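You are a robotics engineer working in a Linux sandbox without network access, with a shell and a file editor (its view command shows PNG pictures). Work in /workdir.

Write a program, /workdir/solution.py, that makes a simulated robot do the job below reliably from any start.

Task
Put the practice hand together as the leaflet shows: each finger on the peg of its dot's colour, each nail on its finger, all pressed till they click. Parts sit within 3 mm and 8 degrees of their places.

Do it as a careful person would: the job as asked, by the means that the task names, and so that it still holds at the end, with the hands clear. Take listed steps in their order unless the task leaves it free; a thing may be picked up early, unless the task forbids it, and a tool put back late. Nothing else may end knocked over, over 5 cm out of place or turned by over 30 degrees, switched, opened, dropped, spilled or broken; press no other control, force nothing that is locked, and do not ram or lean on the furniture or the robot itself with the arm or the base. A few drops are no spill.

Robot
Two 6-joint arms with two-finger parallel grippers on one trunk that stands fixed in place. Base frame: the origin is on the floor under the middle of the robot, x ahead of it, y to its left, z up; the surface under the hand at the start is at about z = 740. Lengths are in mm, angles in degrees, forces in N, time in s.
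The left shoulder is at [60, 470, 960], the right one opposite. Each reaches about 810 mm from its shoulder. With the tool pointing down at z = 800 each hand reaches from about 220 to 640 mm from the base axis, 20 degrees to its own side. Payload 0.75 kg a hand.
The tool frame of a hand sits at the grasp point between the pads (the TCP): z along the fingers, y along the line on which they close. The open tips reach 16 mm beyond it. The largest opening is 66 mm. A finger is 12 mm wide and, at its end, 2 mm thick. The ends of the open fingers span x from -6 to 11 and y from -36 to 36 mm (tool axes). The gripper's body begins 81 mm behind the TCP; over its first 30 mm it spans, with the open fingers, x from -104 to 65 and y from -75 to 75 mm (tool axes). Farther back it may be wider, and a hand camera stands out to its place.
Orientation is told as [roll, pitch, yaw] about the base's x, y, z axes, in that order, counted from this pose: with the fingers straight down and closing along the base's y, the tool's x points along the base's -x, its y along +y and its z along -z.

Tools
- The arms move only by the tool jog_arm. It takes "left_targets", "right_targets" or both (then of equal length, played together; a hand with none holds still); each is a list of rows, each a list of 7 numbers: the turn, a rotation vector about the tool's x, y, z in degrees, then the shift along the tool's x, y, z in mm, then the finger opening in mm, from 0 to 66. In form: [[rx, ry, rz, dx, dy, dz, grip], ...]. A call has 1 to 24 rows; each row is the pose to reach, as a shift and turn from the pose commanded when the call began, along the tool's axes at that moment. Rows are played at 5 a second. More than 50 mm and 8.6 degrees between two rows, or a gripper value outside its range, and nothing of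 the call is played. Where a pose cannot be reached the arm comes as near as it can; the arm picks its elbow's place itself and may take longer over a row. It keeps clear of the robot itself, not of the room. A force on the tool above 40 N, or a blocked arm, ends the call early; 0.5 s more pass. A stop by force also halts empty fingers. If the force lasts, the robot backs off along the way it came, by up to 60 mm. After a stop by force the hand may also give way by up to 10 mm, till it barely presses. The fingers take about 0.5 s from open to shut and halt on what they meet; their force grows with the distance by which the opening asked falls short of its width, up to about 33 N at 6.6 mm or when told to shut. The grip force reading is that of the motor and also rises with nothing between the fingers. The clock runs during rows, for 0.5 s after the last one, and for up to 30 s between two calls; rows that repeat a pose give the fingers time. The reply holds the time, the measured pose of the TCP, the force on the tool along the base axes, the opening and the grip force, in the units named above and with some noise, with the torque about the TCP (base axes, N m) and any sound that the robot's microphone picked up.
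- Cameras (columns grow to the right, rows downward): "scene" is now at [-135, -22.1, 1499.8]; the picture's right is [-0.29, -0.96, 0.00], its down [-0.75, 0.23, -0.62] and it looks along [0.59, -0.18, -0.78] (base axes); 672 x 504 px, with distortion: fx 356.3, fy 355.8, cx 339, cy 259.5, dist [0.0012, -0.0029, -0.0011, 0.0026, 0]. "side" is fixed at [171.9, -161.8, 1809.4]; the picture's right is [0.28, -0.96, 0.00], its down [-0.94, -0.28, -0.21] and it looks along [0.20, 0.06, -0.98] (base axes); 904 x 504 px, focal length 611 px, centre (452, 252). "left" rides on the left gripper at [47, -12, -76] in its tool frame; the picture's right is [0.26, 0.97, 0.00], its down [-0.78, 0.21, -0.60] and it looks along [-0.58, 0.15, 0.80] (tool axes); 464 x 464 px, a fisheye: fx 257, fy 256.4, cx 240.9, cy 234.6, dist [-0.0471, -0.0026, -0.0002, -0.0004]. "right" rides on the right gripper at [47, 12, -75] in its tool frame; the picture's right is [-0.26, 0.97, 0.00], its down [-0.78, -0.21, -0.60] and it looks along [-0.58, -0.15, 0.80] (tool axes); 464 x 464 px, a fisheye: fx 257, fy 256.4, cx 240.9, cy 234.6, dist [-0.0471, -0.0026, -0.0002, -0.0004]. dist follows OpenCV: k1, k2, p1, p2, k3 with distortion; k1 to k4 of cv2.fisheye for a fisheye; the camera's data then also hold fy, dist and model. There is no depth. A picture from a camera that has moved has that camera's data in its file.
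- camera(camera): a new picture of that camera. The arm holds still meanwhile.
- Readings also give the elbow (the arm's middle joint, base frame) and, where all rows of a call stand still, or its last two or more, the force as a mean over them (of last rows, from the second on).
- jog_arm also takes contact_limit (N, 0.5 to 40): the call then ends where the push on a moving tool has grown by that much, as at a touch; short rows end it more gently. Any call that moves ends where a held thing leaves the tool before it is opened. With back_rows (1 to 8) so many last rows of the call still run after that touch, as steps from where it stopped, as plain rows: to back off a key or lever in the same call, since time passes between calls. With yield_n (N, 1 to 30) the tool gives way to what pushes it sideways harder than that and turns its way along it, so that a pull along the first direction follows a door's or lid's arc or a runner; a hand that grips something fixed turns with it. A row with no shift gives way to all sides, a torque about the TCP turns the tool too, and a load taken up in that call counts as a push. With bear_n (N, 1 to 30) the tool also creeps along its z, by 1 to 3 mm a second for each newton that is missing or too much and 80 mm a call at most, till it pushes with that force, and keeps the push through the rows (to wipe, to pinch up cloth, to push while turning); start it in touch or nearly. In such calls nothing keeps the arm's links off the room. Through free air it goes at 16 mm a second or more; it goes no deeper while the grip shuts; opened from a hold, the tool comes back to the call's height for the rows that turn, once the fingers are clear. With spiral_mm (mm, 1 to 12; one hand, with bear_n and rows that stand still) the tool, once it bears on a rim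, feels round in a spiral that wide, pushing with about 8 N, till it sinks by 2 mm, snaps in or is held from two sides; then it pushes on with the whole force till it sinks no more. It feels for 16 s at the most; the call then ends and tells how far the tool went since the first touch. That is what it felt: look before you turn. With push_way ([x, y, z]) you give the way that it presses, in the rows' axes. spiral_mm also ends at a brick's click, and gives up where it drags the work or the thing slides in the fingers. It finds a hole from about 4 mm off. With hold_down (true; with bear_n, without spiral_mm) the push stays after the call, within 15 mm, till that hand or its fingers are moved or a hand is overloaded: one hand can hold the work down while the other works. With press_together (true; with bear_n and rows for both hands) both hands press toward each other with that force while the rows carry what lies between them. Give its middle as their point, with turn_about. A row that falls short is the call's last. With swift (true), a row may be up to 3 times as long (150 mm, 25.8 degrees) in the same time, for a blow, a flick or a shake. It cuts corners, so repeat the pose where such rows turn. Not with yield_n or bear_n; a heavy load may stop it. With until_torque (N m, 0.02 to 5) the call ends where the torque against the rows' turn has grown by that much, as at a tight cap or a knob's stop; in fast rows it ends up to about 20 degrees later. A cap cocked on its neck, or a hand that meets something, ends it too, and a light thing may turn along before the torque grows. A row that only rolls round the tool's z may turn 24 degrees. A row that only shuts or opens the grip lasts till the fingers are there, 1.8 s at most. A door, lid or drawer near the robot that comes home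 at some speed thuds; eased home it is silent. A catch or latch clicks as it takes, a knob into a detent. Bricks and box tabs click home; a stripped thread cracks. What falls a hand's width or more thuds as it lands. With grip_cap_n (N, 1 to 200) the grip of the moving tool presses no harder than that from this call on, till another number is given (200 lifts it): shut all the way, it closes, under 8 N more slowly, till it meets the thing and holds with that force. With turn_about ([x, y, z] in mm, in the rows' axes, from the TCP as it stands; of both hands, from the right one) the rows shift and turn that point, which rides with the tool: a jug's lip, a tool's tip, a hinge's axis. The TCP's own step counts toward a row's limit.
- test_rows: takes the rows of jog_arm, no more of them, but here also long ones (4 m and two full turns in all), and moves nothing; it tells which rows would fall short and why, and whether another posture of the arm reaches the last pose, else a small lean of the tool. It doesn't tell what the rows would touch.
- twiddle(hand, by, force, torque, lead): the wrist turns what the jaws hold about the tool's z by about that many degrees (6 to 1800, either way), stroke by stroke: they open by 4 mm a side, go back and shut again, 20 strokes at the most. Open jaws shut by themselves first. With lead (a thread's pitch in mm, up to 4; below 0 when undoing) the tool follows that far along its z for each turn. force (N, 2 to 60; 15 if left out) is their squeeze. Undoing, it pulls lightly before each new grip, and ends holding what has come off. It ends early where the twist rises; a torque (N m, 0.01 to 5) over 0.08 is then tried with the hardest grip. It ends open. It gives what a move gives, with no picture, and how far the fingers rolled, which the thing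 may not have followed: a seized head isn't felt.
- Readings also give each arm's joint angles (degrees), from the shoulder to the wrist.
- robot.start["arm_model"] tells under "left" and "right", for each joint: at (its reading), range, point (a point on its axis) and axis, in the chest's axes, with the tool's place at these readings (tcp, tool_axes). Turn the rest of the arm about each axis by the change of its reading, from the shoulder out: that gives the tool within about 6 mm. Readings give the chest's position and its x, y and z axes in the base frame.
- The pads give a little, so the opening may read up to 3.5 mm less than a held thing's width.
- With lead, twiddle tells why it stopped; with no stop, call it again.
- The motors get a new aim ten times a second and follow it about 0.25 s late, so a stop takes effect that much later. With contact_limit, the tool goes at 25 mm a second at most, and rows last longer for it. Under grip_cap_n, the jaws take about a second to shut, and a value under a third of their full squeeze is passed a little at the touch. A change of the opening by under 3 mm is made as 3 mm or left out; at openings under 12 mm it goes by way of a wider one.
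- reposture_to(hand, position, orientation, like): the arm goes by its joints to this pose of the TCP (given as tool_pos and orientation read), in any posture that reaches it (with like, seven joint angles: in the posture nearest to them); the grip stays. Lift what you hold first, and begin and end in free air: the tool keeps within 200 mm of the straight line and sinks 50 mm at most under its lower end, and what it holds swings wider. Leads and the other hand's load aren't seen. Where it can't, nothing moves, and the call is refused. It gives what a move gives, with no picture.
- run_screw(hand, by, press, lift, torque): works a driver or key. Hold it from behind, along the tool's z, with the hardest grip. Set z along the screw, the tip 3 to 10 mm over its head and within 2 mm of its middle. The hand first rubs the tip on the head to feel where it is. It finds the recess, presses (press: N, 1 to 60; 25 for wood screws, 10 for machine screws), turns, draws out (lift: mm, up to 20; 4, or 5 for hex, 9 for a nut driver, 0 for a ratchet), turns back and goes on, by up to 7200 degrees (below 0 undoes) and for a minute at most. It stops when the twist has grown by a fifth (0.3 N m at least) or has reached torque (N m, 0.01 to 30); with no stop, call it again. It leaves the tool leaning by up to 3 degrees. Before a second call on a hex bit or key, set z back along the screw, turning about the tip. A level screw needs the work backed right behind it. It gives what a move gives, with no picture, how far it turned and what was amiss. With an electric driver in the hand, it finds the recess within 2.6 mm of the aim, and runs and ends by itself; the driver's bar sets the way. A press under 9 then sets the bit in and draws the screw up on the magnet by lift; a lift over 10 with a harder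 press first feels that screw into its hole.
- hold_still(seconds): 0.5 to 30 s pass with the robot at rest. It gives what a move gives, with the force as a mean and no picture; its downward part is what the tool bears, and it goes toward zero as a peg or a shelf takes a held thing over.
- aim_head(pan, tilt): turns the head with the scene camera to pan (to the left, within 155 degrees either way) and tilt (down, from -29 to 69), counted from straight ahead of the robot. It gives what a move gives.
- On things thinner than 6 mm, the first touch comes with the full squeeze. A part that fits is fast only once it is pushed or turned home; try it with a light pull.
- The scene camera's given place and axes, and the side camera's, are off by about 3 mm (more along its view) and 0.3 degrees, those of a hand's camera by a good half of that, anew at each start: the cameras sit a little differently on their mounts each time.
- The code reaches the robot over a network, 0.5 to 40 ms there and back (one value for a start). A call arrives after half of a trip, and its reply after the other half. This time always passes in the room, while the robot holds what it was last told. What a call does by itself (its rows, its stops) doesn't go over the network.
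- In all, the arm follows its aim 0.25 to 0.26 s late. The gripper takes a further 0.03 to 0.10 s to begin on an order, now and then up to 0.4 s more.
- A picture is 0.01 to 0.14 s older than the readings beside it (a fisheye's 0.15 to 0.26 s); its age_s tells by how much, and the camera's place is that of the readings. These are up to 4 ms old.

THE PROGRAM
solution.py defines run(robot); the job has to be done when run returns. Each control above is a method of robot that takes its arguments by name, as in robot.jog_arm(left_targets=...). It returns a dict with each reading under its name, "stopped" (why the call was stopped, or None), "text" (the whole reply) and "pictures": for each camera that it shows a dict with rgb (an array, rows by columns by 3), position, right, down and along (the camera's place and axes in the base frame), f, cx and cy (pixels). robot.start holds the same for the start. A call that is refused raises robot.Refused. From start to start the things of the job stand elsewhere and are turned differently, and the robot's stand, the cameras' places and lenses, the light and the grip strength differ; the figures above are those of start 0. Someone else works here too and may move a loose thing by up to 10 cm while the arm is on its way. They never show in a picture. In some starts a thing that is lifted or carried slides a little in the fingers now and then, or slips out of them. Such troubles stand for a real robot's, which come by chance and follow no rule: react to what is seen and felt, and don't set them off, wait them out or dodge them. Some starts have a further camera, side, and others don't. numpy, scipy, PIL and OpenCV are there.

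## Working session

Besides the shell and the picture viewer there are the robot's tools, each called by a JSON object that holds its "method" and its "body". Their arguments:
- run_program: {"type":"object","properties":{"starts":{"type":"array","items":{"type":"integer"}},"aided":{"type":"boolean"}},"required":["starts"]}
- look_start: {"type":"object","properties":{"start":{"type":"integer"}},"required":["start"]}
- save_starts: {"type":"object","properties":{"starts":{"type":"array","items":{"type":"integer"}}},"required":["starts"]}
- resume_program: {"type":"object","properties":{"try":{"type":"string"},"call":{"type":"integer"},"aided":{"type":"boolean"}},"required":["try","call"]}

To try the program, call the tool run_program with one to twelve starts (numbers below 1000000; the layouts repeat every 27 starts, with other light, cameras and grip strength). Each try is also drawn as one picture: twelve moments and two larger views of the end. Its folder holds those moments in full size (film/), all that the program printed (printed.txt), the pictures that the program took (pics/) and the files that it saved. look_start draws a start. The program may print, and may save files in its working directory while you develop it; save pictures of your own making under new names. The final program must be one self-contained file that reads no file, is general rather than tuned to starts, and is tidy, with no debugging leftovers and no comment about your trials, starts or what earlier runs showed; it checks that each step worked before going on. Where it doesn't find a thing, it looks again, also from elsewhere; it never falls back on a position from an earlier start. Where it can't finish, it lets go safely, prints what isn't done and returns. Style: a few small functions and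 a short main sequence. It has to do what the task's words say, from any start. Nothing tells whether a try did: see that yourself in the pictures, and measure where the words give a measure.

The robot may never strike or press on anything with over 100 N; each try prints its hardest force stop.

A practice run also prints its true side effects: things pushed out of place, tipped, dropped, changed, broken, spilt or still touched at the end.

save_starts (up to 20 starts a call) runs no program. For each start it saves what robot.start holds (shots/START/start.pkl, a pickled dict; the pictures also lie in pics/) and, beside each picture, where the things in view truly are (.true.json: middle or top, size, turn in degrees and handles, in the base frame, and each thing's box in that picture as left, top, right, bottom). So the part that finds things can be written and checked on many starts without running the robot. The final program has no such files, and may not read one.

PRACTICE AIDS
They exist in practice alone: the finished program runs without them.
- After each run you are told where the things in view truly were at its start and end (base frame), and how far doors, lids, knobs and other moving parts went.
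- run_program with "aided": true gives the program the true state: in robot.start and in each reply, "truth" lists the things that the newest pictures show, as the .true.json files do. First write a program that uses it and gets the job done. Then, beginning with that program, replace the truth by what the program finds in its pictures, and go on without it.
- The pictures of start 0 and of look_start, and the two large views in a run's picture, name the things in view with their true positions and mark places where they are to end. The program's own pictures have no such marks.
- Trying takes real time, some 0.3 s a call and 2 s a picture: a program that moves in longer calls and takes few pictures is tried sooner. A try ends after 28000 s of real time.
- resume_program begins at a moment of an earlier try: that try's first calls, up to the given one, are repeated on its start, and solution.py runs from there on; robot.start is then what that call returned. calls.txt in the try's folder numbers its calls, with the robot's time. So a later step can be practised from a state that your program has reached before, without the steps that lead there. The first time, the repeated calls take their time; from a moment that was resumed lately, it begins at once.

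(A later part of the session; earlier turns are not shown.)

```bash
cd /workdir && grep -v "find_seat base\|miss" runs/028_start0/log.txt | cut -c1-220
```

```text
   [0] survey base 0.94 n252 [ 0.36  1.31 -0.    0.02  0.02 -0.12]
fetch_nail white call 408 clock 772.4 real 5
   [1] find_holder other 0.95 n280 [ 0.46  0.03  0.11 -0.37 -0.14 -0.02]
   [2] find_holder other 0.92 n299 [ 0.73  1.13  0.08 -0.32 -0.17  0.03]
   [3] find_holder other 0.89 n286 [ 0.33  0.88 -0.09 -0.35 -0.22  0.  ]
take_hold right call 414 clock 781.2 real 11
   width 14.8 off [ 0.52  0.17  0.52 -0.01  0.01  0.44]
   [4] find_in_hand white 0.72 n36 [ 0.74 -0.48  0.27 -0.06 -2.08  0.04]
   [4] find_seat middle 0.91 n58 [-0.06 -0.06  0.01  0.   -0.    0.16]
   [5] find_in_hand white 0.89 n36 [ 0.1   0.    0.45 -0.04 -3.78  0.04]
   [5] find_seat middle 0.83 n60 [-0.03 -0.08  0.01  0.01  0.    0.04]
TRY white 1.5 1 hold [ 1.28 -0.27 -0.37  0.11 -5.86  0.37]
    8.5 [ 2.23  0.52  8.57 -0.07 -0.21 -0.11] [ 1.1 -0.3 -1. ]
    5.5 [ 3.23  1.75  6.94  0.24 -0.39 -0.24] [-0.4 -1.9  4.7]
    3 [ 3.29  1.89  6.75  0.33 -0.29 -0.35] [-2.5 -2.5 14. ]
   spiral 16.8 [ 3.47 -0.36  5.89  0.77 -0.05  1.51] [3.5 5.4 7.9] ['the right tool went since the first touch: [0.3, -2.1, -0.9]']
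   [6] find_in_hand white 0.68 n36 [-0.22  0.11  0.2  -0.02 -0.91 -0.04]
   [6] find_seat middle 0.86 n74 [ 0.05  0.02  0.02 -0.    0.01  0.33]
   seen [ 3.38  1.19  6.09  0.73 -0.88  1.03] hold [ 1.77 -0.16 -0.56  0.13 -6.77  0.41]
      up 5 [10.97 -1.79 11.41  0.57 -0.7  -1.54] [-1.1 -0.9 -1.4]
      up 12 [19.38 -6.44 17.65  0.23 -1.12 -1.39] [-1.3 -0.4 -2.2]
      settled [19.37 -8.05 17.13 -0.06 -1.24 -1.16] [1.1 0.9 1.4] [-0.01 -0.03  0.18 -0.38 -0.05  0.01] 848.7
      free 10 [ 5.14 -8.22  5.34 -0.57  0.02 -1.04] [ 5.1 -1.1  9.1]
   [7] find_in_hand white 0.65 n37 [ 0.07 -0.09  0.21 -0.03 -1.33 -0.06]
   [7] find_seat middle 0.97 n71 [ 0.06  0.01  0.01 -0.    0.01  0.11]
TRY white -1.5 1 hold [ 2.09 -0.25 -0.79  0.16 -8.1   0.47]
       move [ 369.95 -197.52  783.38] F [-2.4 -5.9  1.7] w 14.8 ['heard: pop']
       move [ 370.24 -196.69  785.51] F [-5.1 -8.3 -0.1] w 14.8 ['heard: snap']
    8.5 [-2.19  1.08  6.62 -0.19 -0.23  0.31] [ 2.3  2.2 -2.4]
    5.5 [-0.32  3.42  6.14  0.39 -0.08 -0.36] [-0.8 -1.   1.3]
    3 [-0.67  3.87  3.19  0.32 -0.39  0.34] [2.4 2.2 2.3]
    1 [-0.72  4.01  1.92  0.59 -0.17 -0.3 ] [3.9 2.5 2.8]
   [8] find_in_hand white 0.70 n37 [-0.06  0.13  0.24 -0.01 -0.6  -0.01]
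   [8] find_seat middle 0.80 n82 [-0.03 -0.14 -0.    0.01 -0.01 -0.94]
   seen [-1.08  0.82  2.29  0.77 -0.7   1.08] hold [ 2.35 -0.12 -1.01  0.17 -8.7   0.48]
      up 5 [-0.53  1.13  3.24 -0.08 -0.36  0.3 ] [-3.6 -2.4  1.2]
      up 12 [ 0.12  1.81 10.71 -0.    0.06 -0.09] [ 0.2  0.4 -3. ]
      free 10 [-0.65  0.21  9.11 -0.1   0.05 -0.08] [ 2.3  3.3 -2. ]
   [9] find_in_hand white 0.79 n37 [ 0.1  -0.03  0.46 -0.03 -2.05 -0.02]
   [9] find_seat middle 0.64 n59 [-0.   -0.02 -0.    0.   -0.   -0.7 ]
TRY white 0 -1.7 hold [  2.87  -0.13  -1.47   0.2  -10.75   0.5 ]
    8.5 [ 0.64 -1.19  8.25  0.19 -0.26  0.18] [ 1.9  0.8 -1.1]
    5.5 [ 0.19 -1.1   7.18  0.17 -0.06  0.08] [-3.3 -2.9  6.5]
    3 [ 0.15 -1.    7.1   0.17  0.04  0.08] [-3.4 -4.6 12.9]
   spiral 10.5 [-0.68  1.73  2.34 -0.67  0.38  0.03] [-1.9 -0.4  2.3] ['the right tool went since the first touch: [-0.3, 2.7, -5.0]', 'stopped in row 3 (right hand): it sank and bears again, or is held from two sides; t
   [10] find_in_hand white 0.92 n38 [-0.06  0.08  0.34  0.02 -0.47  0.11]
   [10] find_seat middle 0.80 n85 [ 0.01 -0.06  0.01  0.01 -0.   -1.27]
   seen [-0.58  1.18  2.6  -0.65 -0.08  0.64] hold [  3.12  -0.05  -1.79   0.2  -11.22   0.39]
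      up 5 [ 6.8   7.68 22.97  1.86 -1.68 -0.35] [ 3.3  2.6 -2.9]
      up 12 [13.54 16.54 31.89  2.02 -2.04  0.18] [-3.9 -2.1  0.7]
      settled [12.7  16.76 32.01  2.02 -1.94  0.38] [-1.  -1.5 -0.2] [ 0.07 -0.02  0.02  0.05  0.09 -0.15] 908.4
      free 10 [-0.98 -0.24  8.46 -0.16  0.17  0.16] [-0.9 -0.4  2.1]
   [11] find_in_hand white 0.97 n37 [ 0.05  0.05  0.42 -0.03 -1.56  0.01]
   [11] find_seat middle 0.75 n62 [ 0.12 -0.03  0.03  0.    0.01 -0.94]
TRY white 0 0 hold [  3.58   0.01  -2.18   0.23 -12.78   0.38]
    8.5 [ 0.04  0.38  9.42  0.06 -0.12  0.1 ] [ 3.5  4.3 -2.1]
    5.5 [ 0.81  1.38  7.19  0.26 -0.31  0.05] [-0.5 -1.6  4.8]
    3 [ 0.13  0.61  4.12  0.15 -0.12 -0.03] [-0.4  0.6  2.2]
    1 [ 0.18  0.9   3.23  0.04 -0.02 -0.01] [-2.2 -2.2  6.7]
   [12] find_in_hand white 0.95 n37 [-0.1   0.14  0.18  0.03  0.65  0.29]
   [12] find_seat middle 0.78 n80 [ 0.14 -0.08  0.03  0.    0.01 -0.99]
   seen [-0.14  1.03  3.52  0.04  0.65  0.39] hold [  3.54   0.16  -2.35   0.23 -12.13   0.09]
let_go white right call 479 clock 929.3 real 176
press_home white right call 481 clock 933.2 real 179
       press [-0.62 -0.17  4.46] F [-2.1 -3.5 15.1] w 0.0 
       press [-1.05 -0.4   3.37] F [-5.1 -4.7 20.8] w 0.0 ['heard: snap']
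       press [-1.01 -0.45  3.56] F [-2.1 -1.4  4.1] w 0.0 
check_in_place white call 490 clock 951.9 real 192
   [13] find_seat middle 0.71 n73 [-0.   -0.02  0.    0.   -0.   -0.95]
   [13] check_in_place white 1.00 n40 [-1.26  0.91  0.73 -0.03 -0.36 -0.71]
   -> True [('white false nail', [367.0, -188.0, 764.0], -92.0, 0), ('practice hand base', [471.0, -199.0, 766.0], -90.0, 0)]
fetch_nail pink call 492 clock 953.6 real 194
   [14] find_holder other 0.96 n247 [ 0.76  0.82 -0.02 -0.47 -0.2   0.2 ]
   [15] find_holder other 0.94 n224 [ 1.05  0.71  0.44 -0.06 -0.06  0.11]
   [16] find_holder other 0.94 n228 [ 1.05 -0.88 -0.16 -0.05 -0.07  0.06]
take_hold right call 498 clock 961.2 real 199
   width 14.8 off [-0.11 -0.64  0.4   0.13  0.   -0.08]
   [17] find_in_hand pink 0.86 n35 [-0.13  0.3   0.06 -0.06 -1.61 -0.16]
   [17] find_seat index 0.96 n54 [ 0.    0.01  0.01 -0.    0.    0.17]
   [18] find_in_hand pink 0.94 n36 [-0.11  0.12  0.14 -0.02 -0.99 -0.09]
   [18] find_seat index 0.88 n57 [ 0.02 -0.03  0.02  0.    0.01  0.06]
TRY pink 1.5 1 hold [ 0.84 -0.2   0.11  0.2  -2.6   0.18]
    8.5 [ 1.23 -0.56  7.34 -0.13  0.06  0.14] [-1.  -0.6 -0.8]
    5.5 [ 1.58  0.33  6.92 -0.02 -0.03  0.13] [-2.7 -4.   2.4]
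    3 [ 1.82  0.99  6.8   0.18 -0.12  0.13] [-3.6 -4.4  6.5]
   spiral 14.4 [-2.67  3.78  6.48  0.5  -0.19  1.11] [-0.5 -0.9  0.3] ['the right tool went since the first touch: [-3.2, 4.3, -0.5]', 'stopped in row 3 (right hand): it sank and bears again, or is held from two sides; t
   [19] find_in_hand pink 0.92 n36 [-0.01  0.17  0.27  0.03 -1.44  0.12]
   [19] find_seat index 0.91 n76 [ 0.05  0.11  0.02 -0.    0.01  0.01]
   seen [-2.74  3.59  6.79  0.72 -1.63  0.46] hold [ 1.25 -0.03 -0.19  0.18 -4.04  0.05]
      up 5 [ 3.4  13.04 22.82  2.21 -1.2  -0.16] [-1.4 -1.3 -0.9]
      up 12 [10.58 25.05 36.74  2.86 -1.73 -0.12] [-3.6 -5.2  0.5]
      settled [11.25 24.02 36.32  2.57 -1.85 -0.01] [ 1.8  2.1 -0.6] [-0.02  0.06 -0.05 -0.29  0.18  0.03] 1026.8
      free 10 [ 0.65  0.46 11.9   0.24 -0.14  0.01] [0.5 0.  1.1]
   [20] find_in_hand pink 1.00 n36 [-0.02 -0.05  0.2   0.03 -0.77  0.03]
   [20] find_seat index 0.89 n57 [ 0.    0.02  0.01 -0.    0.01 -0.14]
TRY pink -1.5 1 hold [ 1.49 -0.09 -0.4   0.15 -4.81  0.02]
    8.5 [-1.58 -0.71  8.27 -0.02 -0.1  -0.04] [-2.2 -2.   0.9]
    5.5 [-0.92  1.12  6.48 -0.13 -0.   -0.03] [-6.9 -7.6  7.1]
    3 [-0.95  1.25  6.38 -0.03  0.   -0.04] [-2.4 -3.5 15.7]
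   spiral 6.0 [-0.83  0.17  1.23  0.38 -0.28 -0.18] [-1.1 -1.8  3.8] ['the right tool went since the first touch: [-0.5, -0.8, -5.5]', 'stopped in row 3 (right hand): it sank and bears again, or is held from two sides; t
   [21] find_in_hand pink 1.00 n37 [-0.02  0.03  0.2   0.   -0.39 -0.08]
   [21] find_seat index 0.91 n55 [ 0.04  0.11  0.01 -0.01  0.    0.09]
   seen [-0.99  0.37  1.33  0.48 -0.72 -0.45] hold [ 1.63 -0.06 -0.6   0.14 -5.21  0.09]
      up 5 [ 3.8   8.79 17.88  2.03 -0.99 -0.22] [-0.9 -0.2 -2.5]
      up 12 [10.01 20.07 35.23  2.79 -1.4   0.  ] [-3.2 -3.4  2. ]
      settled [10.64 21.2  35.61  3.1  -1.58 -0.02] [ 2.6  2.2 -0.5] [ 0.   -0.04  0.    0.   -0.32 -0.01] 1059.6
      free 10 [ 0.13  0.11  8.63 -0.03 -0.13  0.01] [-2.5 -1.5  0.1]
   [22] find_in_hand pink 1.00 n37 [ 0.03 -0.16  0.01 -0.01 -0.44 -0.25]
   [22] find_seat index 0.81 n59 [ 0.12 -0.01  0.03  0.    0.01 -0.55]
TRY pink 0 -1.7 hold [ 1.72 -0.23 -0.62  0.14 -5.65  0.35]
    8.5 [ 0.01 -1.4   8.45 -0.18 -0.55  0.6 ] [-2.5 -1.5  0.1]
    5.5 [ 1.54 -1.23  6.89  0.29 -0.21  0.06] [1.1 0.  5. ]
    3 [ 1.74 -0.54  6.88  0.49 -0.2  -0.26] [-2.1 -3.   5.8]
   spiral 16.7 [ 1.75 -2.29  6.38  0.97 -0.17 -0.81] [-2.9 -4.6  8.1] ['the right tool went since the first touch: [-0.6, -1.9, -0.4]']
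   [23] find_in_hand pink 1.00 n36 [ 0.09 -0.12  0.15 -0.03 -1.96 -0.29]
   [23] find_seat index 0.83 n60 [ 0.07 -0.04  0.03  0.    0.01 -0.69]
   seen [ 1.6  -2.67  6.79  0.97 -2.18 -0.52] hold [ 2.18 -0.35 -0.79  0.16 -7.62  0.64]
      up 5 [ 1.15  9.5  19.76  1.95 -0.94  0.72] [-2.3 -3.   0.2]
      up 12 [ 0.13 20.96 26.73  1.73 -1.06  0.39] [-3.  -4.5  0.7]
      settled [ 0.86 22.05 26.9   2.05 -1.23  0.35] [ 2.   1.3 -0.5] [-0.01 -0.03  0.01  0.01 -0.34 -0.02] 1092.7
      free 10 [ 0.19  1.19 10.11  0.17 -0.21  0.2 ] [ 0.5  1.2 -0.6]
   [24] find_in_hand pink 0.95 n37 [-0.06  0.12  0.22 -0.03 -0.63 -0.09]
   [24] find_seat index 0.90 n59 [ 0.08 -0.05  0.02  0.    0.01 -0.55]
TRY pink 0 0 hold [ 2.43 -0.21 -1.01  0.19 -8.25  0.72]
    8.5 [-0.2  -0.3   8.46 -0.05  0.03 -0.1 ] [-0.7  1.  -1. ]
    5.5 [ 0.39  0.5   6.84  0.15 -0.05 -0.03] [-1.5 -1.4  4.2]
    3 [ 0.16  1.51  6.42  0.36 -0.14 -0.06] [-0.6  0.  13.2]
   spiral 16.7 [-0.46  0.99  1.88  0.84 -0.32 -1.04] [1.4 1.1 7.3] ['the right tool went since the first touch: [-0.9, -0.4, -4.6]']
   [25] find_in_hand pink 0.89 n37 [-0.14  0.04 -0.01 -0.03  1.69 -0.06]
   [25] find_seat index 0.78 n60 [ 0.12 -0.04  0.03  0.    0.01 -0.58]
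   seen [-0.64  0.82  1.82  0.93  1.37 -0.46] hold [ 2.11 -0.17 -0.97  0.2  -6.55  0.79]
let_go pink right call 558 clock 1123.7 real 364
press_home pink right call 561 clock 1128.3 real 369
       press [-0.74  0.44  4.3 ] F [-0.3  0.3 17.7] w 0.0 
       press [-0.81 -0.01  3.62] F [-0.7 -1.3 21.7] w 0.0 ['heard: snap']
       press [-0.07  2.05  4.6 ] F [-2.7 -4.2  1. ] w 0.0 
check_in_place pink call 568 clock 1142.3 real 379
   [26] find_seat index 0.79 n68 [ 0.03 -0.08  0.01  0.    0.   -0.49]
   [26] check_in_place pink 1.00 n41 [-0.76  0.86  0.43 -0.08 -0.12 -0.69]
   -> True [('pink false nail', [390.0, -147.0, 764.0], -93.0, 0), ('practice hand base', [471.0, -198.0, 766.0], -91.0, 0)]
fetch_nail red call 570 clock 1144.1 real 381
   [27] find_holder other 0.96 n224 [ 0.57  0.85 -0.27 -0.38 -0.17 -0.4 ]
   [28] find_holder other 0.98 n253 [ 0.48  0.56 -0.34 -0.59 -0.13 -0.05]
   [29] find_holder other 0.97 n257 [ 0.17  0.59  0.09 -0.52 -0.09  0.01]
take_hold right call 576 clock 1152.1 real 386
   width 17.8 off [-0.64  0.05 -0.11 -0.03  0.07 -0.02]
   [30] find_in_hand red 1.00 n39 [-0.12 -0.41  0.23 -0.05 -1.94 -0.04]
   [30] find_seat thumb 0.78 n55 [-0.05  0.04  0.01 -0.   -0.   -0.68]
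   [31] find_in_hand red 0.97 n39 [-0.13  0.09  0.11  0.04  0.34 -0.12]
   [31] find_seat thumb 0.88 n48 [ 0.04  0.01  0.01 -0.    0.01  0.03]
TRY red 0 0 hold [ 0.04 -0.27 -0.51 -0.02 -1.53  0.15]
    8.5 [ 0.33 -2.63  8.44 -0.31 -0.11  0.02] [-6.  -4.3  0.9]
       move [475.7  -99.23 786.39] F [-1.5 -2.2  2.9] w 17.8 ['heard: pop']
    5.5 [-0.41  0.96  5.42  0.17  0.13  0.01] [-1.5 -2.2  2.9]
       move [475.81 -99.04 786.27] F [-3.2 -3.3  8.5] w 17.8 ['heard: snap']
    3 [-0.52  1.23  5.3   0.47  0.14 -0.  ] [-3.2 -3.3  8.5]
   spiral 16.8 [-0.72  0.84  0.89  0.57  0.03 -0.62] [ 0.  -1.4  6.6] ['the right tool went since the first touch: [-0.2, -0.2, -4.7]']
   [32] find_in_hand red 0.97 n39 [ 0.07 -0.07  0.15 -0.05 -1.23 -0.11]
   [32] find_seat thumb 0.85 n52 [ 0.04 -0.01  0.01 -0.    0.01 -0.18]
   seen [-0.33  0.66  1.11  0.52 -1.25 -0.68] hold [ 0.3  -0.33 -0.7   0.04 -2.76  0.26]
      up 5 [-4.33 11.13 28.63  2.92  0.6   0.44] [ 2.7  2.9 -2.1]
      up 12 [-6.77 21.75 36.26  3.04  0.32  0.41] [0.4 0.  1.4]
      settled [-6.8  21.89 36.26  3.04  0.32  0.41] [ 0.7 -0.1 -0.6] [ 0.    0.04 -0.08 -0.    0.04  0.  ] 1219.2
      free 10 [-1.27  1.34 11.57  0.54  0.3   0.02] [ 4.9  4.2 -1.6]
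   [33] find_in_hand red 1.00 n39 [-0.   -0.06  0.05 -0.05 -0.38 -0.31]
   [33] find_seat thumb 0.90 n49 [ 0.   -0.    0.   -0.    0.   -0.26]
TRY red 0 0 hold [ 0.41 -0.39 -0.76  0.08 -3.14  0.57]
    8.5 [ 0.34  1.23  9.4   0.2  -0.11 -0.12] [-2.4 -1.9 -0.1]
    5.5 [ 0.06  0.74  6.52 -0.   -0.03 -0.22] [-2.1 -1.6  1.7]
    3 [-0.38  0.77  4.52 -0.   -0.03 -0.22] [ 0.1 -0.6  2.4]
    1 [-0.59  0.65  2.43 -0.01  0.07 -0.23] [0.6 1.  1.6]
   [34] find_in_hand red 1.00 n39 [-0.06  0.02  0.05 -0.03  0.87 -0.19]
   [34] find_seat thumb 0.81 n55 [ 0.04 -0.02  0.01 -0.    0.01 -0.25]
   seen [-0.68  0.65  2.57 -0.09  0.92 -0.43] hold [ 0.24 -0.37 -0.78  0.1  -2.27  0.76]
let_go red right call 614 clock 1242.0 real 482
press_home red right call 616 clock 1245.9 real 486
       press [-1.41  0.56  4.56] F [ 0.3  0.4 15.9] w 0.0 
       press [-1.5   0.41  4.46] F [-2.7 -2.5 17.5] w 0.0 
       press [-1.49  0.47  4.27] F [-3.  -0.9 22.7] w 0.0 
       press [-1.54  0.38  3.27] F [-3.8 -3.1 29. ] w 0.0 ['heard: snap']
       press [-1.25  0.23  3.76] F [6.7 5.7 1.4] w 0.0 
check_in_place red call 629 clock 1268.9 real 510
   [35] find_seat thumb 0.91 n54 [-0.06  0.09 -0.01 -0.   -0.01 -0.46]
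   [35] check_in_place red 0.91 n43 [-1.12  0.66 -0.02 -0.01  0.04 -1.19]
   -> True [('red false nail', [476.0, -94.0, 764.0], -93.0, 0), ('practice hand base', [471.0, -198.0, 766.0], -91.0, 0)]
fetch_nail teal call 631 clock 1270.7 real 511
   [36] find_holder other 0.97 n221 [ 0.94  0.93 -0.14 -0.34 -0.1   0.03]
   [37] find_holder other 0.95 n197 [ 0.33  0.42  0.43 -0.18 -0.08  0.02]
   [38] find_holder other 0.94 n197 [ 0.81  0.97 -0.08 -0.24 -0.07  0.09]
take_hold right call 637 clock 1279.0 real 517
   width 12.8 off [ 1.02 -0.82  0.22  0.22  0.24  0.09]
   [39] find_in_hand teal 1.00 n35 [ 0.45  0.71  0.3   0.01 -2.13 -0.06]
   [39] find_seat little 0.84 n51 [-0.2  -0.02 -0.02  0.   -0.02  0.01]
   [40] find_in_hand teal 1.00 n35 [-0.11  0.04  0.27  0.01 -1.11  0.19]
   [40] find_seat little 0.65 n51 [-0.13 -0.07 -0.02  0.01 -0.01 -0.02]
TRY teal 0 0 hold [ 1.56 -0.07 -0.45  0.21 -2.99 -0.05]
    8.5 [ 1.11  1.23  9.59  0.17 -0.22 -0.01] [-2.9 -1.5 -0.3]
    5.5 [ 2.32  0.12  6.24 -0.13 -0.44  0.09] [-0.3  0.  10.2]
    3 [ 2.57  0.11  6.23 -0.12 -0.54  0.09] [-2.9 -1.8  9.7]
   spiral 9.4 [-1.13 -0.33  0.23  0.13  0.08 -0.23] [-0.4 -0.4  5.1] ['the right tool went since the first touch: [-2.7, -1.8, -6.1]', 'stopped in row 3 (right hand): it sank and bears again, or is held from two sides; t
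   [41] find_in_hand teal 1.00 n34 [ 0.07  0.06  0.46  0.   -2.99  0.2 ]
   [41] find_seat little 0.65 n51 [-0.11 -0.04 -0.02  0.   -0.01  0.13]
   seen [-1.04 -0.23  0.81  0.11 -2.95 -0.1 ] hold [ 2.32 -0.01 -0.97  0.21 -5.98 -0.25]
      up 5 [ 8.29  1.   16.71 -0.09 -1.87  0.18] [-2.1 -0.9 -1.4]
      up 12 [19.36  1.47 29.02 -0.13 -2.37  0.13] [-3.2 -2.2  0.5]
      settled [19.48  1.42 29.   -0.12 -2.47  0.13] [-1.2  0.6 -0.7] [-0.01 -0.04  0.07  0.   -0.13 -0.01] 1332.3
      free 10 [ 1.02  0.4   9.73  0.1  -0.35  0.16] [ 0.4 -0.1  1. ]
   [42] find_in_hand teal 1.00 n35 [-0.14  0.07  0.11  0.02  0.62  0.21]
   [42] find_seat little 0.62 n55 [-0.15 -0.06 -0.02  0.   -0.01 -0.09]
TRY teal 0 0 hold [ 2.3   0.07 -1.06  0.2  -5.36 -0.46]
    8.5 [ 0.08 -0.01  8.12 -0.08 -0.1   0.17] [ 1.1  0.  -1.3]
    5.5 [ 0.39 -0.07  6.61 -0.08 -0.1   0.17] [-2.6 -2.9  5.2]
    3 [ 0.46 -0.21  6.4  -0.07 -0.2   0.17] [-2.4 -2.4 15.5]
   spiral 3.9 [-0.88  0.16  1.09  0.13 -0.39  0.13] [-1.3 -0.2  5.1] ['the right tool went since the first touch: [-1.2, -0.3, -5.5]', 'stopped in row 3 (right hand): it sank and bears again, or is held from two sides; t
   [43] find_in_hand teal 1.00 n35 [-0.06  0.03  0.14 -0.04  0.01 -0.01]
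   [43] find_seat little 0.66 n50 [-0.1  -0.03 -0.02  0.   -0.01  0.1 ]
   seen [-0.89  0.29  1.21  0.02 -0.4  -0.08] hold [ 2.38  0.11 -1.19  0.23 -5.36 -0.45]
let_go teal right call 668 clock 1347.9 real 588
press_home teal right call 671 clock 1353.2 real 591
       press [-0.91  0.2   3.66] F [-1.6 -0.6 14.3] w 0.0 
       press [-0.91  0.2   3.56] F [-1.2 -0.4 19.2] w 0.0 
       press [-0.82  0.19  3.46] F [-2.6 -1.6 25.3] w 0.0 
       press [-1.   -0.18  2.27] F [-2.4 -1.3 33.5] w 0.0 ['heard: snap']
       press [-1.17 -0.25  2.77] F [-5.4 -2.1  6. ] w 0.0 
check_in_place teal call 683 clock 1375.3 real 612
   [44] find_seat little 0.89 n55 [-0.05 -0.06 -0.01  0.   -0.    0.18]
   [44] check_in_place teal 1.00 n38 [-1.07  0.07  0.29 -0.01 -0.22 -0.54]
   -> True [('teal false nail', [406.0, -268.0, 764.0], -91.0, 0), ('practice hand base', [472.0, -198.0, 766.0], -91.0, 0)]
fetch_nail purple call 685 clock 1377.2 real 614
   [45] find_holder other 0.90 n169 [ 1.22  0.43 -0.27 -0.15 -0.09 -0.04]
   [46] find_holder other 0.93 n174 [ 0.35  0.96  0.2  -0.53 -0.03 -0.16]
   [47] find_holder other 0.92 n169 [ 0.86  0.2  -0.22 -0.56 -0.03  0.05]
take_hold right call 691 clock 1385.0 real 619
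   width 14.3 off [ 1.36 -0.01  0.15  0.1   0.33  0.17]
   [48] find_in_hand purple 0.86 n37 [ 0.03 -0.18  0.46  0.01 -2.73  0.22]
   [48] find_seat ring 0.90 n52 [-0.18 -0.1  -0.02  0.01 -0.01 -0.02]
   [49] find_in_hand purple 0.97 n38 [-0.1   0.08  0.33  0.   -0.67  0.26]
   [49] find_seat ring 0.78 n60 [-0.12 -0.1  -0.01  0.01 -0.01 -0.12]
TRY purple 0 0 hold [ 2.35 -0.09 -0.74  0.09 -3.06 -0.31]
    8.5 [-0.06 -0.14  8.64 -0.02  0.07 -0.02] [-1.5 -1.  -0.6]
    5.5 [ 0.42  0.07  5.62  0.08 -0.02 -0.03] [-0.3 -0.5  1.2]
    3 [-0.03 -0.05  4.74  0.08  0.07 -0.04] [-1.8 -1.7  9.5]
    1 [-0.29  0.22  0.35 -0.04  0.17 -0.04] [-0.5  0.2  0.9]
   [50] find_in_hand purple 0.97 n38 [-0.15 -0.01  0.18 -0.    0.84  0.04]
   [50] find_seat ring 0.80 n54 [-0.09 -0.04 -0.02  0.   -0.01 -0.01]
   seen [-0.45  0.26  1.14 -0.03  1.05 -0.2 ] hold [ 2.29 -0.09 -0.88  0.1  -2.23 -0.35]
      up 5 [-0.1   0.29  4.41 -0.09  0.14 -0.3 ] [ 2.1  2.2 -2.9]
      up 12 [-0.09 -0.22 10.9   0.04  0.05 -0.19] [ 1.8  0.8 -3.7]
      free 10 [-0.3  -0.65  8.92 -0.07  0.15 -0.09] [-2.3 -1.4  0.7]
   [51] find_in_hand purple 1.00 n38 [-0.06  0.13  0.15 -0.01  0.77  0.17]
   [51] find_seat ring 0.80 n60 [-0.13 -0.07 -0.02  0.01 -0.01 -0.09]
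TRY purple 0 0 hold [ 2.15  0.05 -1.    0.12 -1.45 -0.53]
    8.5 [-0.09 -0.32  8.75 -0.09  0.87  0.16] [-2.3 -1.4  0.7]
    5.5 [ 1.3   0.1   6.4  -0.06 -0.13 -0.36] [ 1.8  0.9 -0.4]
    3 [ 1.67  0.85  5.9   0.35 -0.21 -0.26] [ 0.  -1.2  8.3]
   spiral 10.0 [-0.87 -0.2   0.36  0.75 -0.6  -0.49] [-1.8 -1.1  8.2] ['the right tool went since the first touch: [-2.5, -1.6, -5.6]', 'stopped in row 3 (right hand): it sank and bears again, or is held from two sides; 
   [52] find_in_hand purple 0.84 n38 [-0.07  0.    0.16 -0.04  0.05 -0.  ]
   [52] find_seat ring 0.76 n54 [-0.08 -0.05 -0.02  0.   -0.01  0.08]
   seen [-1.28 -0.14  0.61  0.71 -0.6  -0.45] hold [ 2.21  0.06 -1.16  0.16 -1.4  -0.52]
let_go purple right call 720 clock 1446.2 real 682
press_home purple right call 723 clock 1451.0 real 685
       press [-0.66  0.13  3.86] F [-2.7 -1.7 11. ] w 0.0 
       press [-0.44  0.03  3.64] F [-1.5 -0.7 15.5] w 0.0 
       press [-0.95  0.63  2.35] F [ 0.4  1.7 18.6] w 0.0 ['heard: snap']
       press [-1.07  0.56  2.65] F [0.5 1.4 0.6] w 0.0 
check_in_place purple call 735 clock 1472.4 real 701
   [53] find_seat ring 0.85 n65 [-0.05 -0.01 -0.01  0.   -0.   -0.16]
   [53] check_in_place purple 0.95 n39 [-1.24  0.22  0.28 -0.01 -0.2  -0.35]
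   -> True [('purple false nail', [377.0, -232.0, 764.0], -92.0, 0), ('practice hand base', [472.0, -198.0, 766.0], -91.0, 0)]
```

View /workdir/runs/028_start0/film.png

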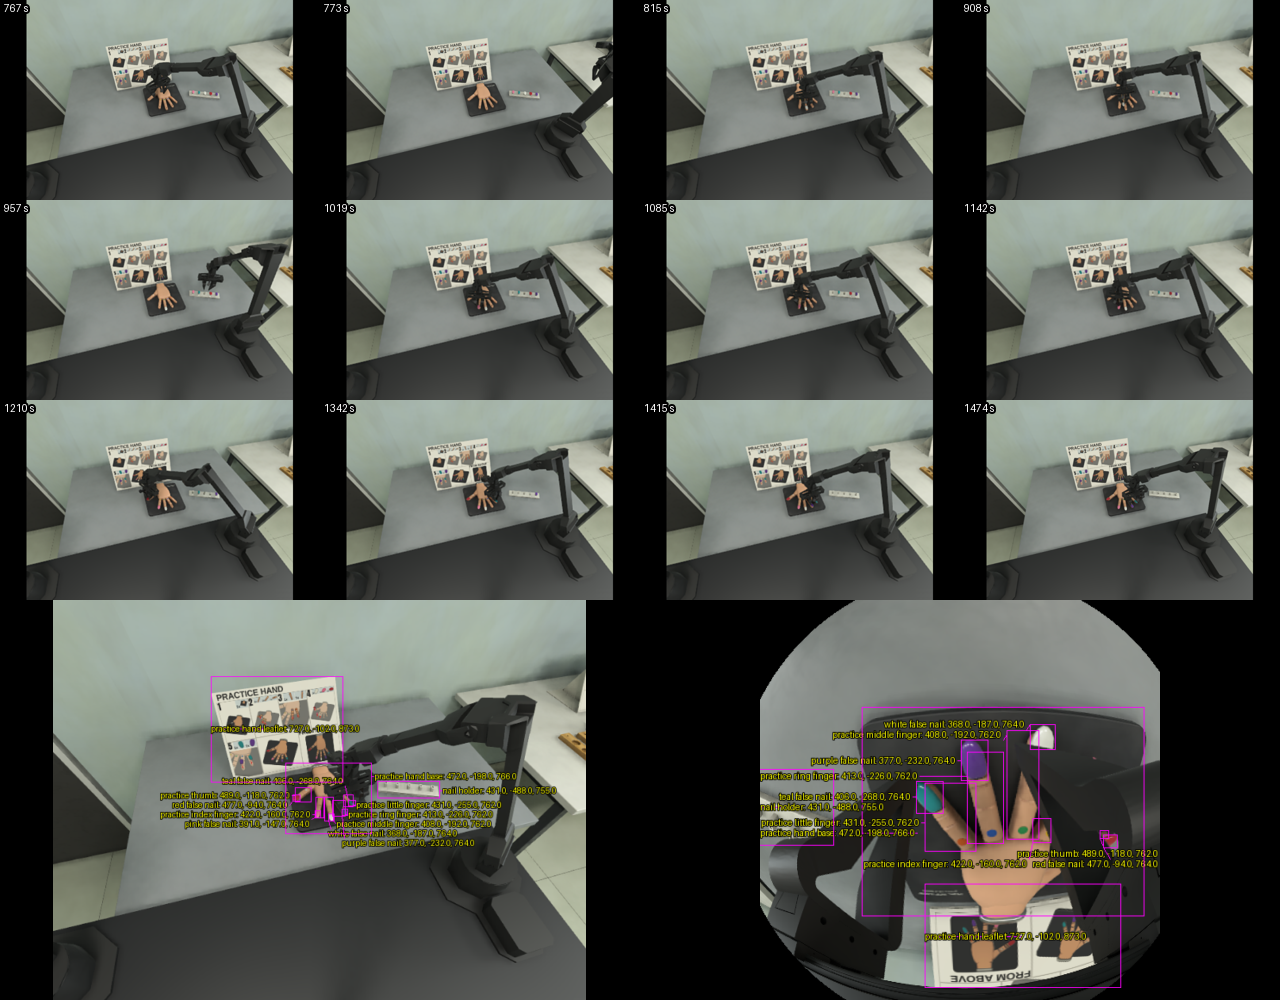

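```bash
cd /workdir && grep -B1 reposture runs/028_start0/calls.txt | head -8; grep -h "spiral" runs/028_start0/log.txt | cut -c100-420 | head -4; grep -h heard runs/02[5-8]*/log.txt | sed 's/.*\[\(.heard.*\)/\1/' | sort | uniq -c; grep -h "lowered\|press \[" runs/025_start{0,43,5}/log.txt | grep "snap\|lowered" | cut -c1-170
```

```text
440 847.9 s jog_arm
441 848.7 s reposture_to
--
467 907.6 s jog_arm
468 908.4 s reposture_to
--
525 1026.1 s jog_arm
526 1026.8 s reposture_to
first touch: [0.3, -2.1, -0.9]']
he first touch: [-0.3, 2.7, -5.0]', 'stopped in row 3 (right hand): it sank and bears again, or is held from two sides; the commanded pose is now the measured one']
he first touch: [-3.2, 4.3, -0.5]', 'stopped in row 3 (right hand): it sank and bears again, or is held from two sides; the commanded pose is now the measured one']
e first touch: [-0.5, -0.8, -5.5]', 'stopped in row 3 (right hand): it sank and bears again, or is held from two sides; the commanded pose is now the measured one']
      3 'heard: pop']
     24 'heard: snap']
   lowered [-0.73  0.2   2.35  0.19  0.04 -0.2 ] F [1.6 1.7 2.8] hold [-27.13  -0.15  19.68   1.41   0.99   0.49] stretch 545
       press [-14.11   0.79  14.71] F [-4.1 -2.8 25.7] w 0.0 ['heard: snap']
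   lowered [ 0.01 -0.03  1.33 -0.32 -0.01  0.23] F [-1.5 -0.5  0.2] hold [-24.63  -0.1   21.65   0.56   1.91   0.24] stretch 474
       press [-15.51  -1.06  14.82] F [-1.4 -0.7 34.9] w 0.0 ['heard: snap']
   lowered [-0.03  0.45  1.25  0.02 -0.39  0.4 ] F [ 0.6 -0.1 -1.7] hold [-24.81   0.06  19.98  -0.27   0.95   0.19] stretch 451
       press [-14.32   0.15  15.32] F [ 2.2  1.4 29.9] w 0.0 ['heard: snap']
   lowered [ 1.15  0.4   0.27  0.27  0.1  -0.67] F [-0.8  0.1 -0.7] hold [-24.15  -0.31  19.81   0.45   0.32   0.34] stretch 438
       press [-14.21   0.18  15.18] F [ 0.5  0.5 29. ] w 0.0 ['heard: snap']
   lowered [ 1.04 -0.23  1.17  0.04 -0.26 -0.15] F [3.  1.8 3.8] hold [-25.63  -0.96  15.6    1.14  -8.39   1.7 ] stretch 463
       press [-13.44   0.35  15.34] F [-1.5 -2.2 16.7] w 0.0 ['heard: snap']
   lowered [-0.81  0.45  1.95  0.1  -0.03  0.27] F [-1.9 -0.6  1.8] hold [-24.37   0.09  20.13   0.55   1.79   0.46] stretch 445
       press [-12.02  -0.    14.88] F [ 2.7  1.  22.5] w 0.0 ['heard: snap']
   lowered [-0.06  0.2   1.17 -0.09 -0.06  0.08] F [-0.9 -1.1  0.2] hold [-25.72   0.06  19.14   0.61   1.01   0.03] stretch 372
       press [-14.3   -1.42  15.24] F [ 3.  -0.8 30.5] w 0.0 ['heard: snap']
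   lowered [ 0.54  0.24  0.65  0.05 -0.02  0.21] F [ 1.8 -0.3  2.2] hold [-24.01   0.47  21.65  -0.69   1.24  -0.47] stretch 354
       press [-14.06  -1.24  15.5 ] F [ 0.2 -1.3 16. ] w 0.0 ['heard: snap']
   lowered [ 0.88  0.53  0.96  0.18 -0.34 -0.11] F [ 1.8  0.9 -1.4] hold [-24.43  -0.12  19.73   0.06  -1.02   0.17] stretch 347
       press [-14.39  -0.39  15.06] F [ 0.2 -0.5 26. ] w 0.0 ['heard: snap']
   lowered [-0.19  0.47  1.94  0.03 -0.14 -0.08] F [0.9 0.  2.9] hold [-24.71  -0.03  17.68   0.26  -5.56   0.55] stretch 362
       press [-15.36   1.11  15.58] F [ 2.5  1.1 14.5] w 0.0 ['heard: snap']
   lowered [-0.53  0.2   2.18 -0.01 -0.04  0.31] F [-2.2 -1.4 -0.4] hold [-24.1    0.11  20.67  -0.15   1.86   0.64] stretch 490
       press [-14.36  -0.11  14.21] F [ 3.4  2.4 27.2] w 0.0 ['heard: snap']
   lowered [ 0.32  0.25  1.24  0.03 -0.12 -0.  ] F [1.6 0.3 0.9] hold [-23.9    0.07  21.    -0.48   1.64   0.43] stretch 416
       press [-14.55  -0.6   14.91] F [ 2.8  0.1 25.7] w 0.0 ['heard: snap']
   lowered [ 0.34  0.12  0.89  0.14 -0.24  0.29] F [0.3 1.1 0. ] hold [-25.11   0.47  18.32  -0.31   1.52  -0.49] stretch 394
       press [-13.9   -0.23  15.09] F [-0.2 -0.8 22.4] w 0.0 ['heard: snap']
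   lowered [ 1.24  1.36  0.19 -0.1  -0.28  0.05] F [ 0.9 -0.7 -1.9] hold [-24.22   0.12  19.29   0.15   1.01  -0.27] stretch 386
       press [-14.67   0.7   15.1 ] F [ 2.3  0.4 22.6] w 0.0 ['heard: snap']
   lowered [ 0.42  0.03  1.6  -0.09  0.05  0.34] F [-1.2 -1.2  3.3] hold [-25.24   0.06  17.58   0.51  -4.09   0.17] stretch 405
       press [-13.42  -0.22  15.45] F [-1.   0.3 17.7] w 0.0 ['heard: snap']
```

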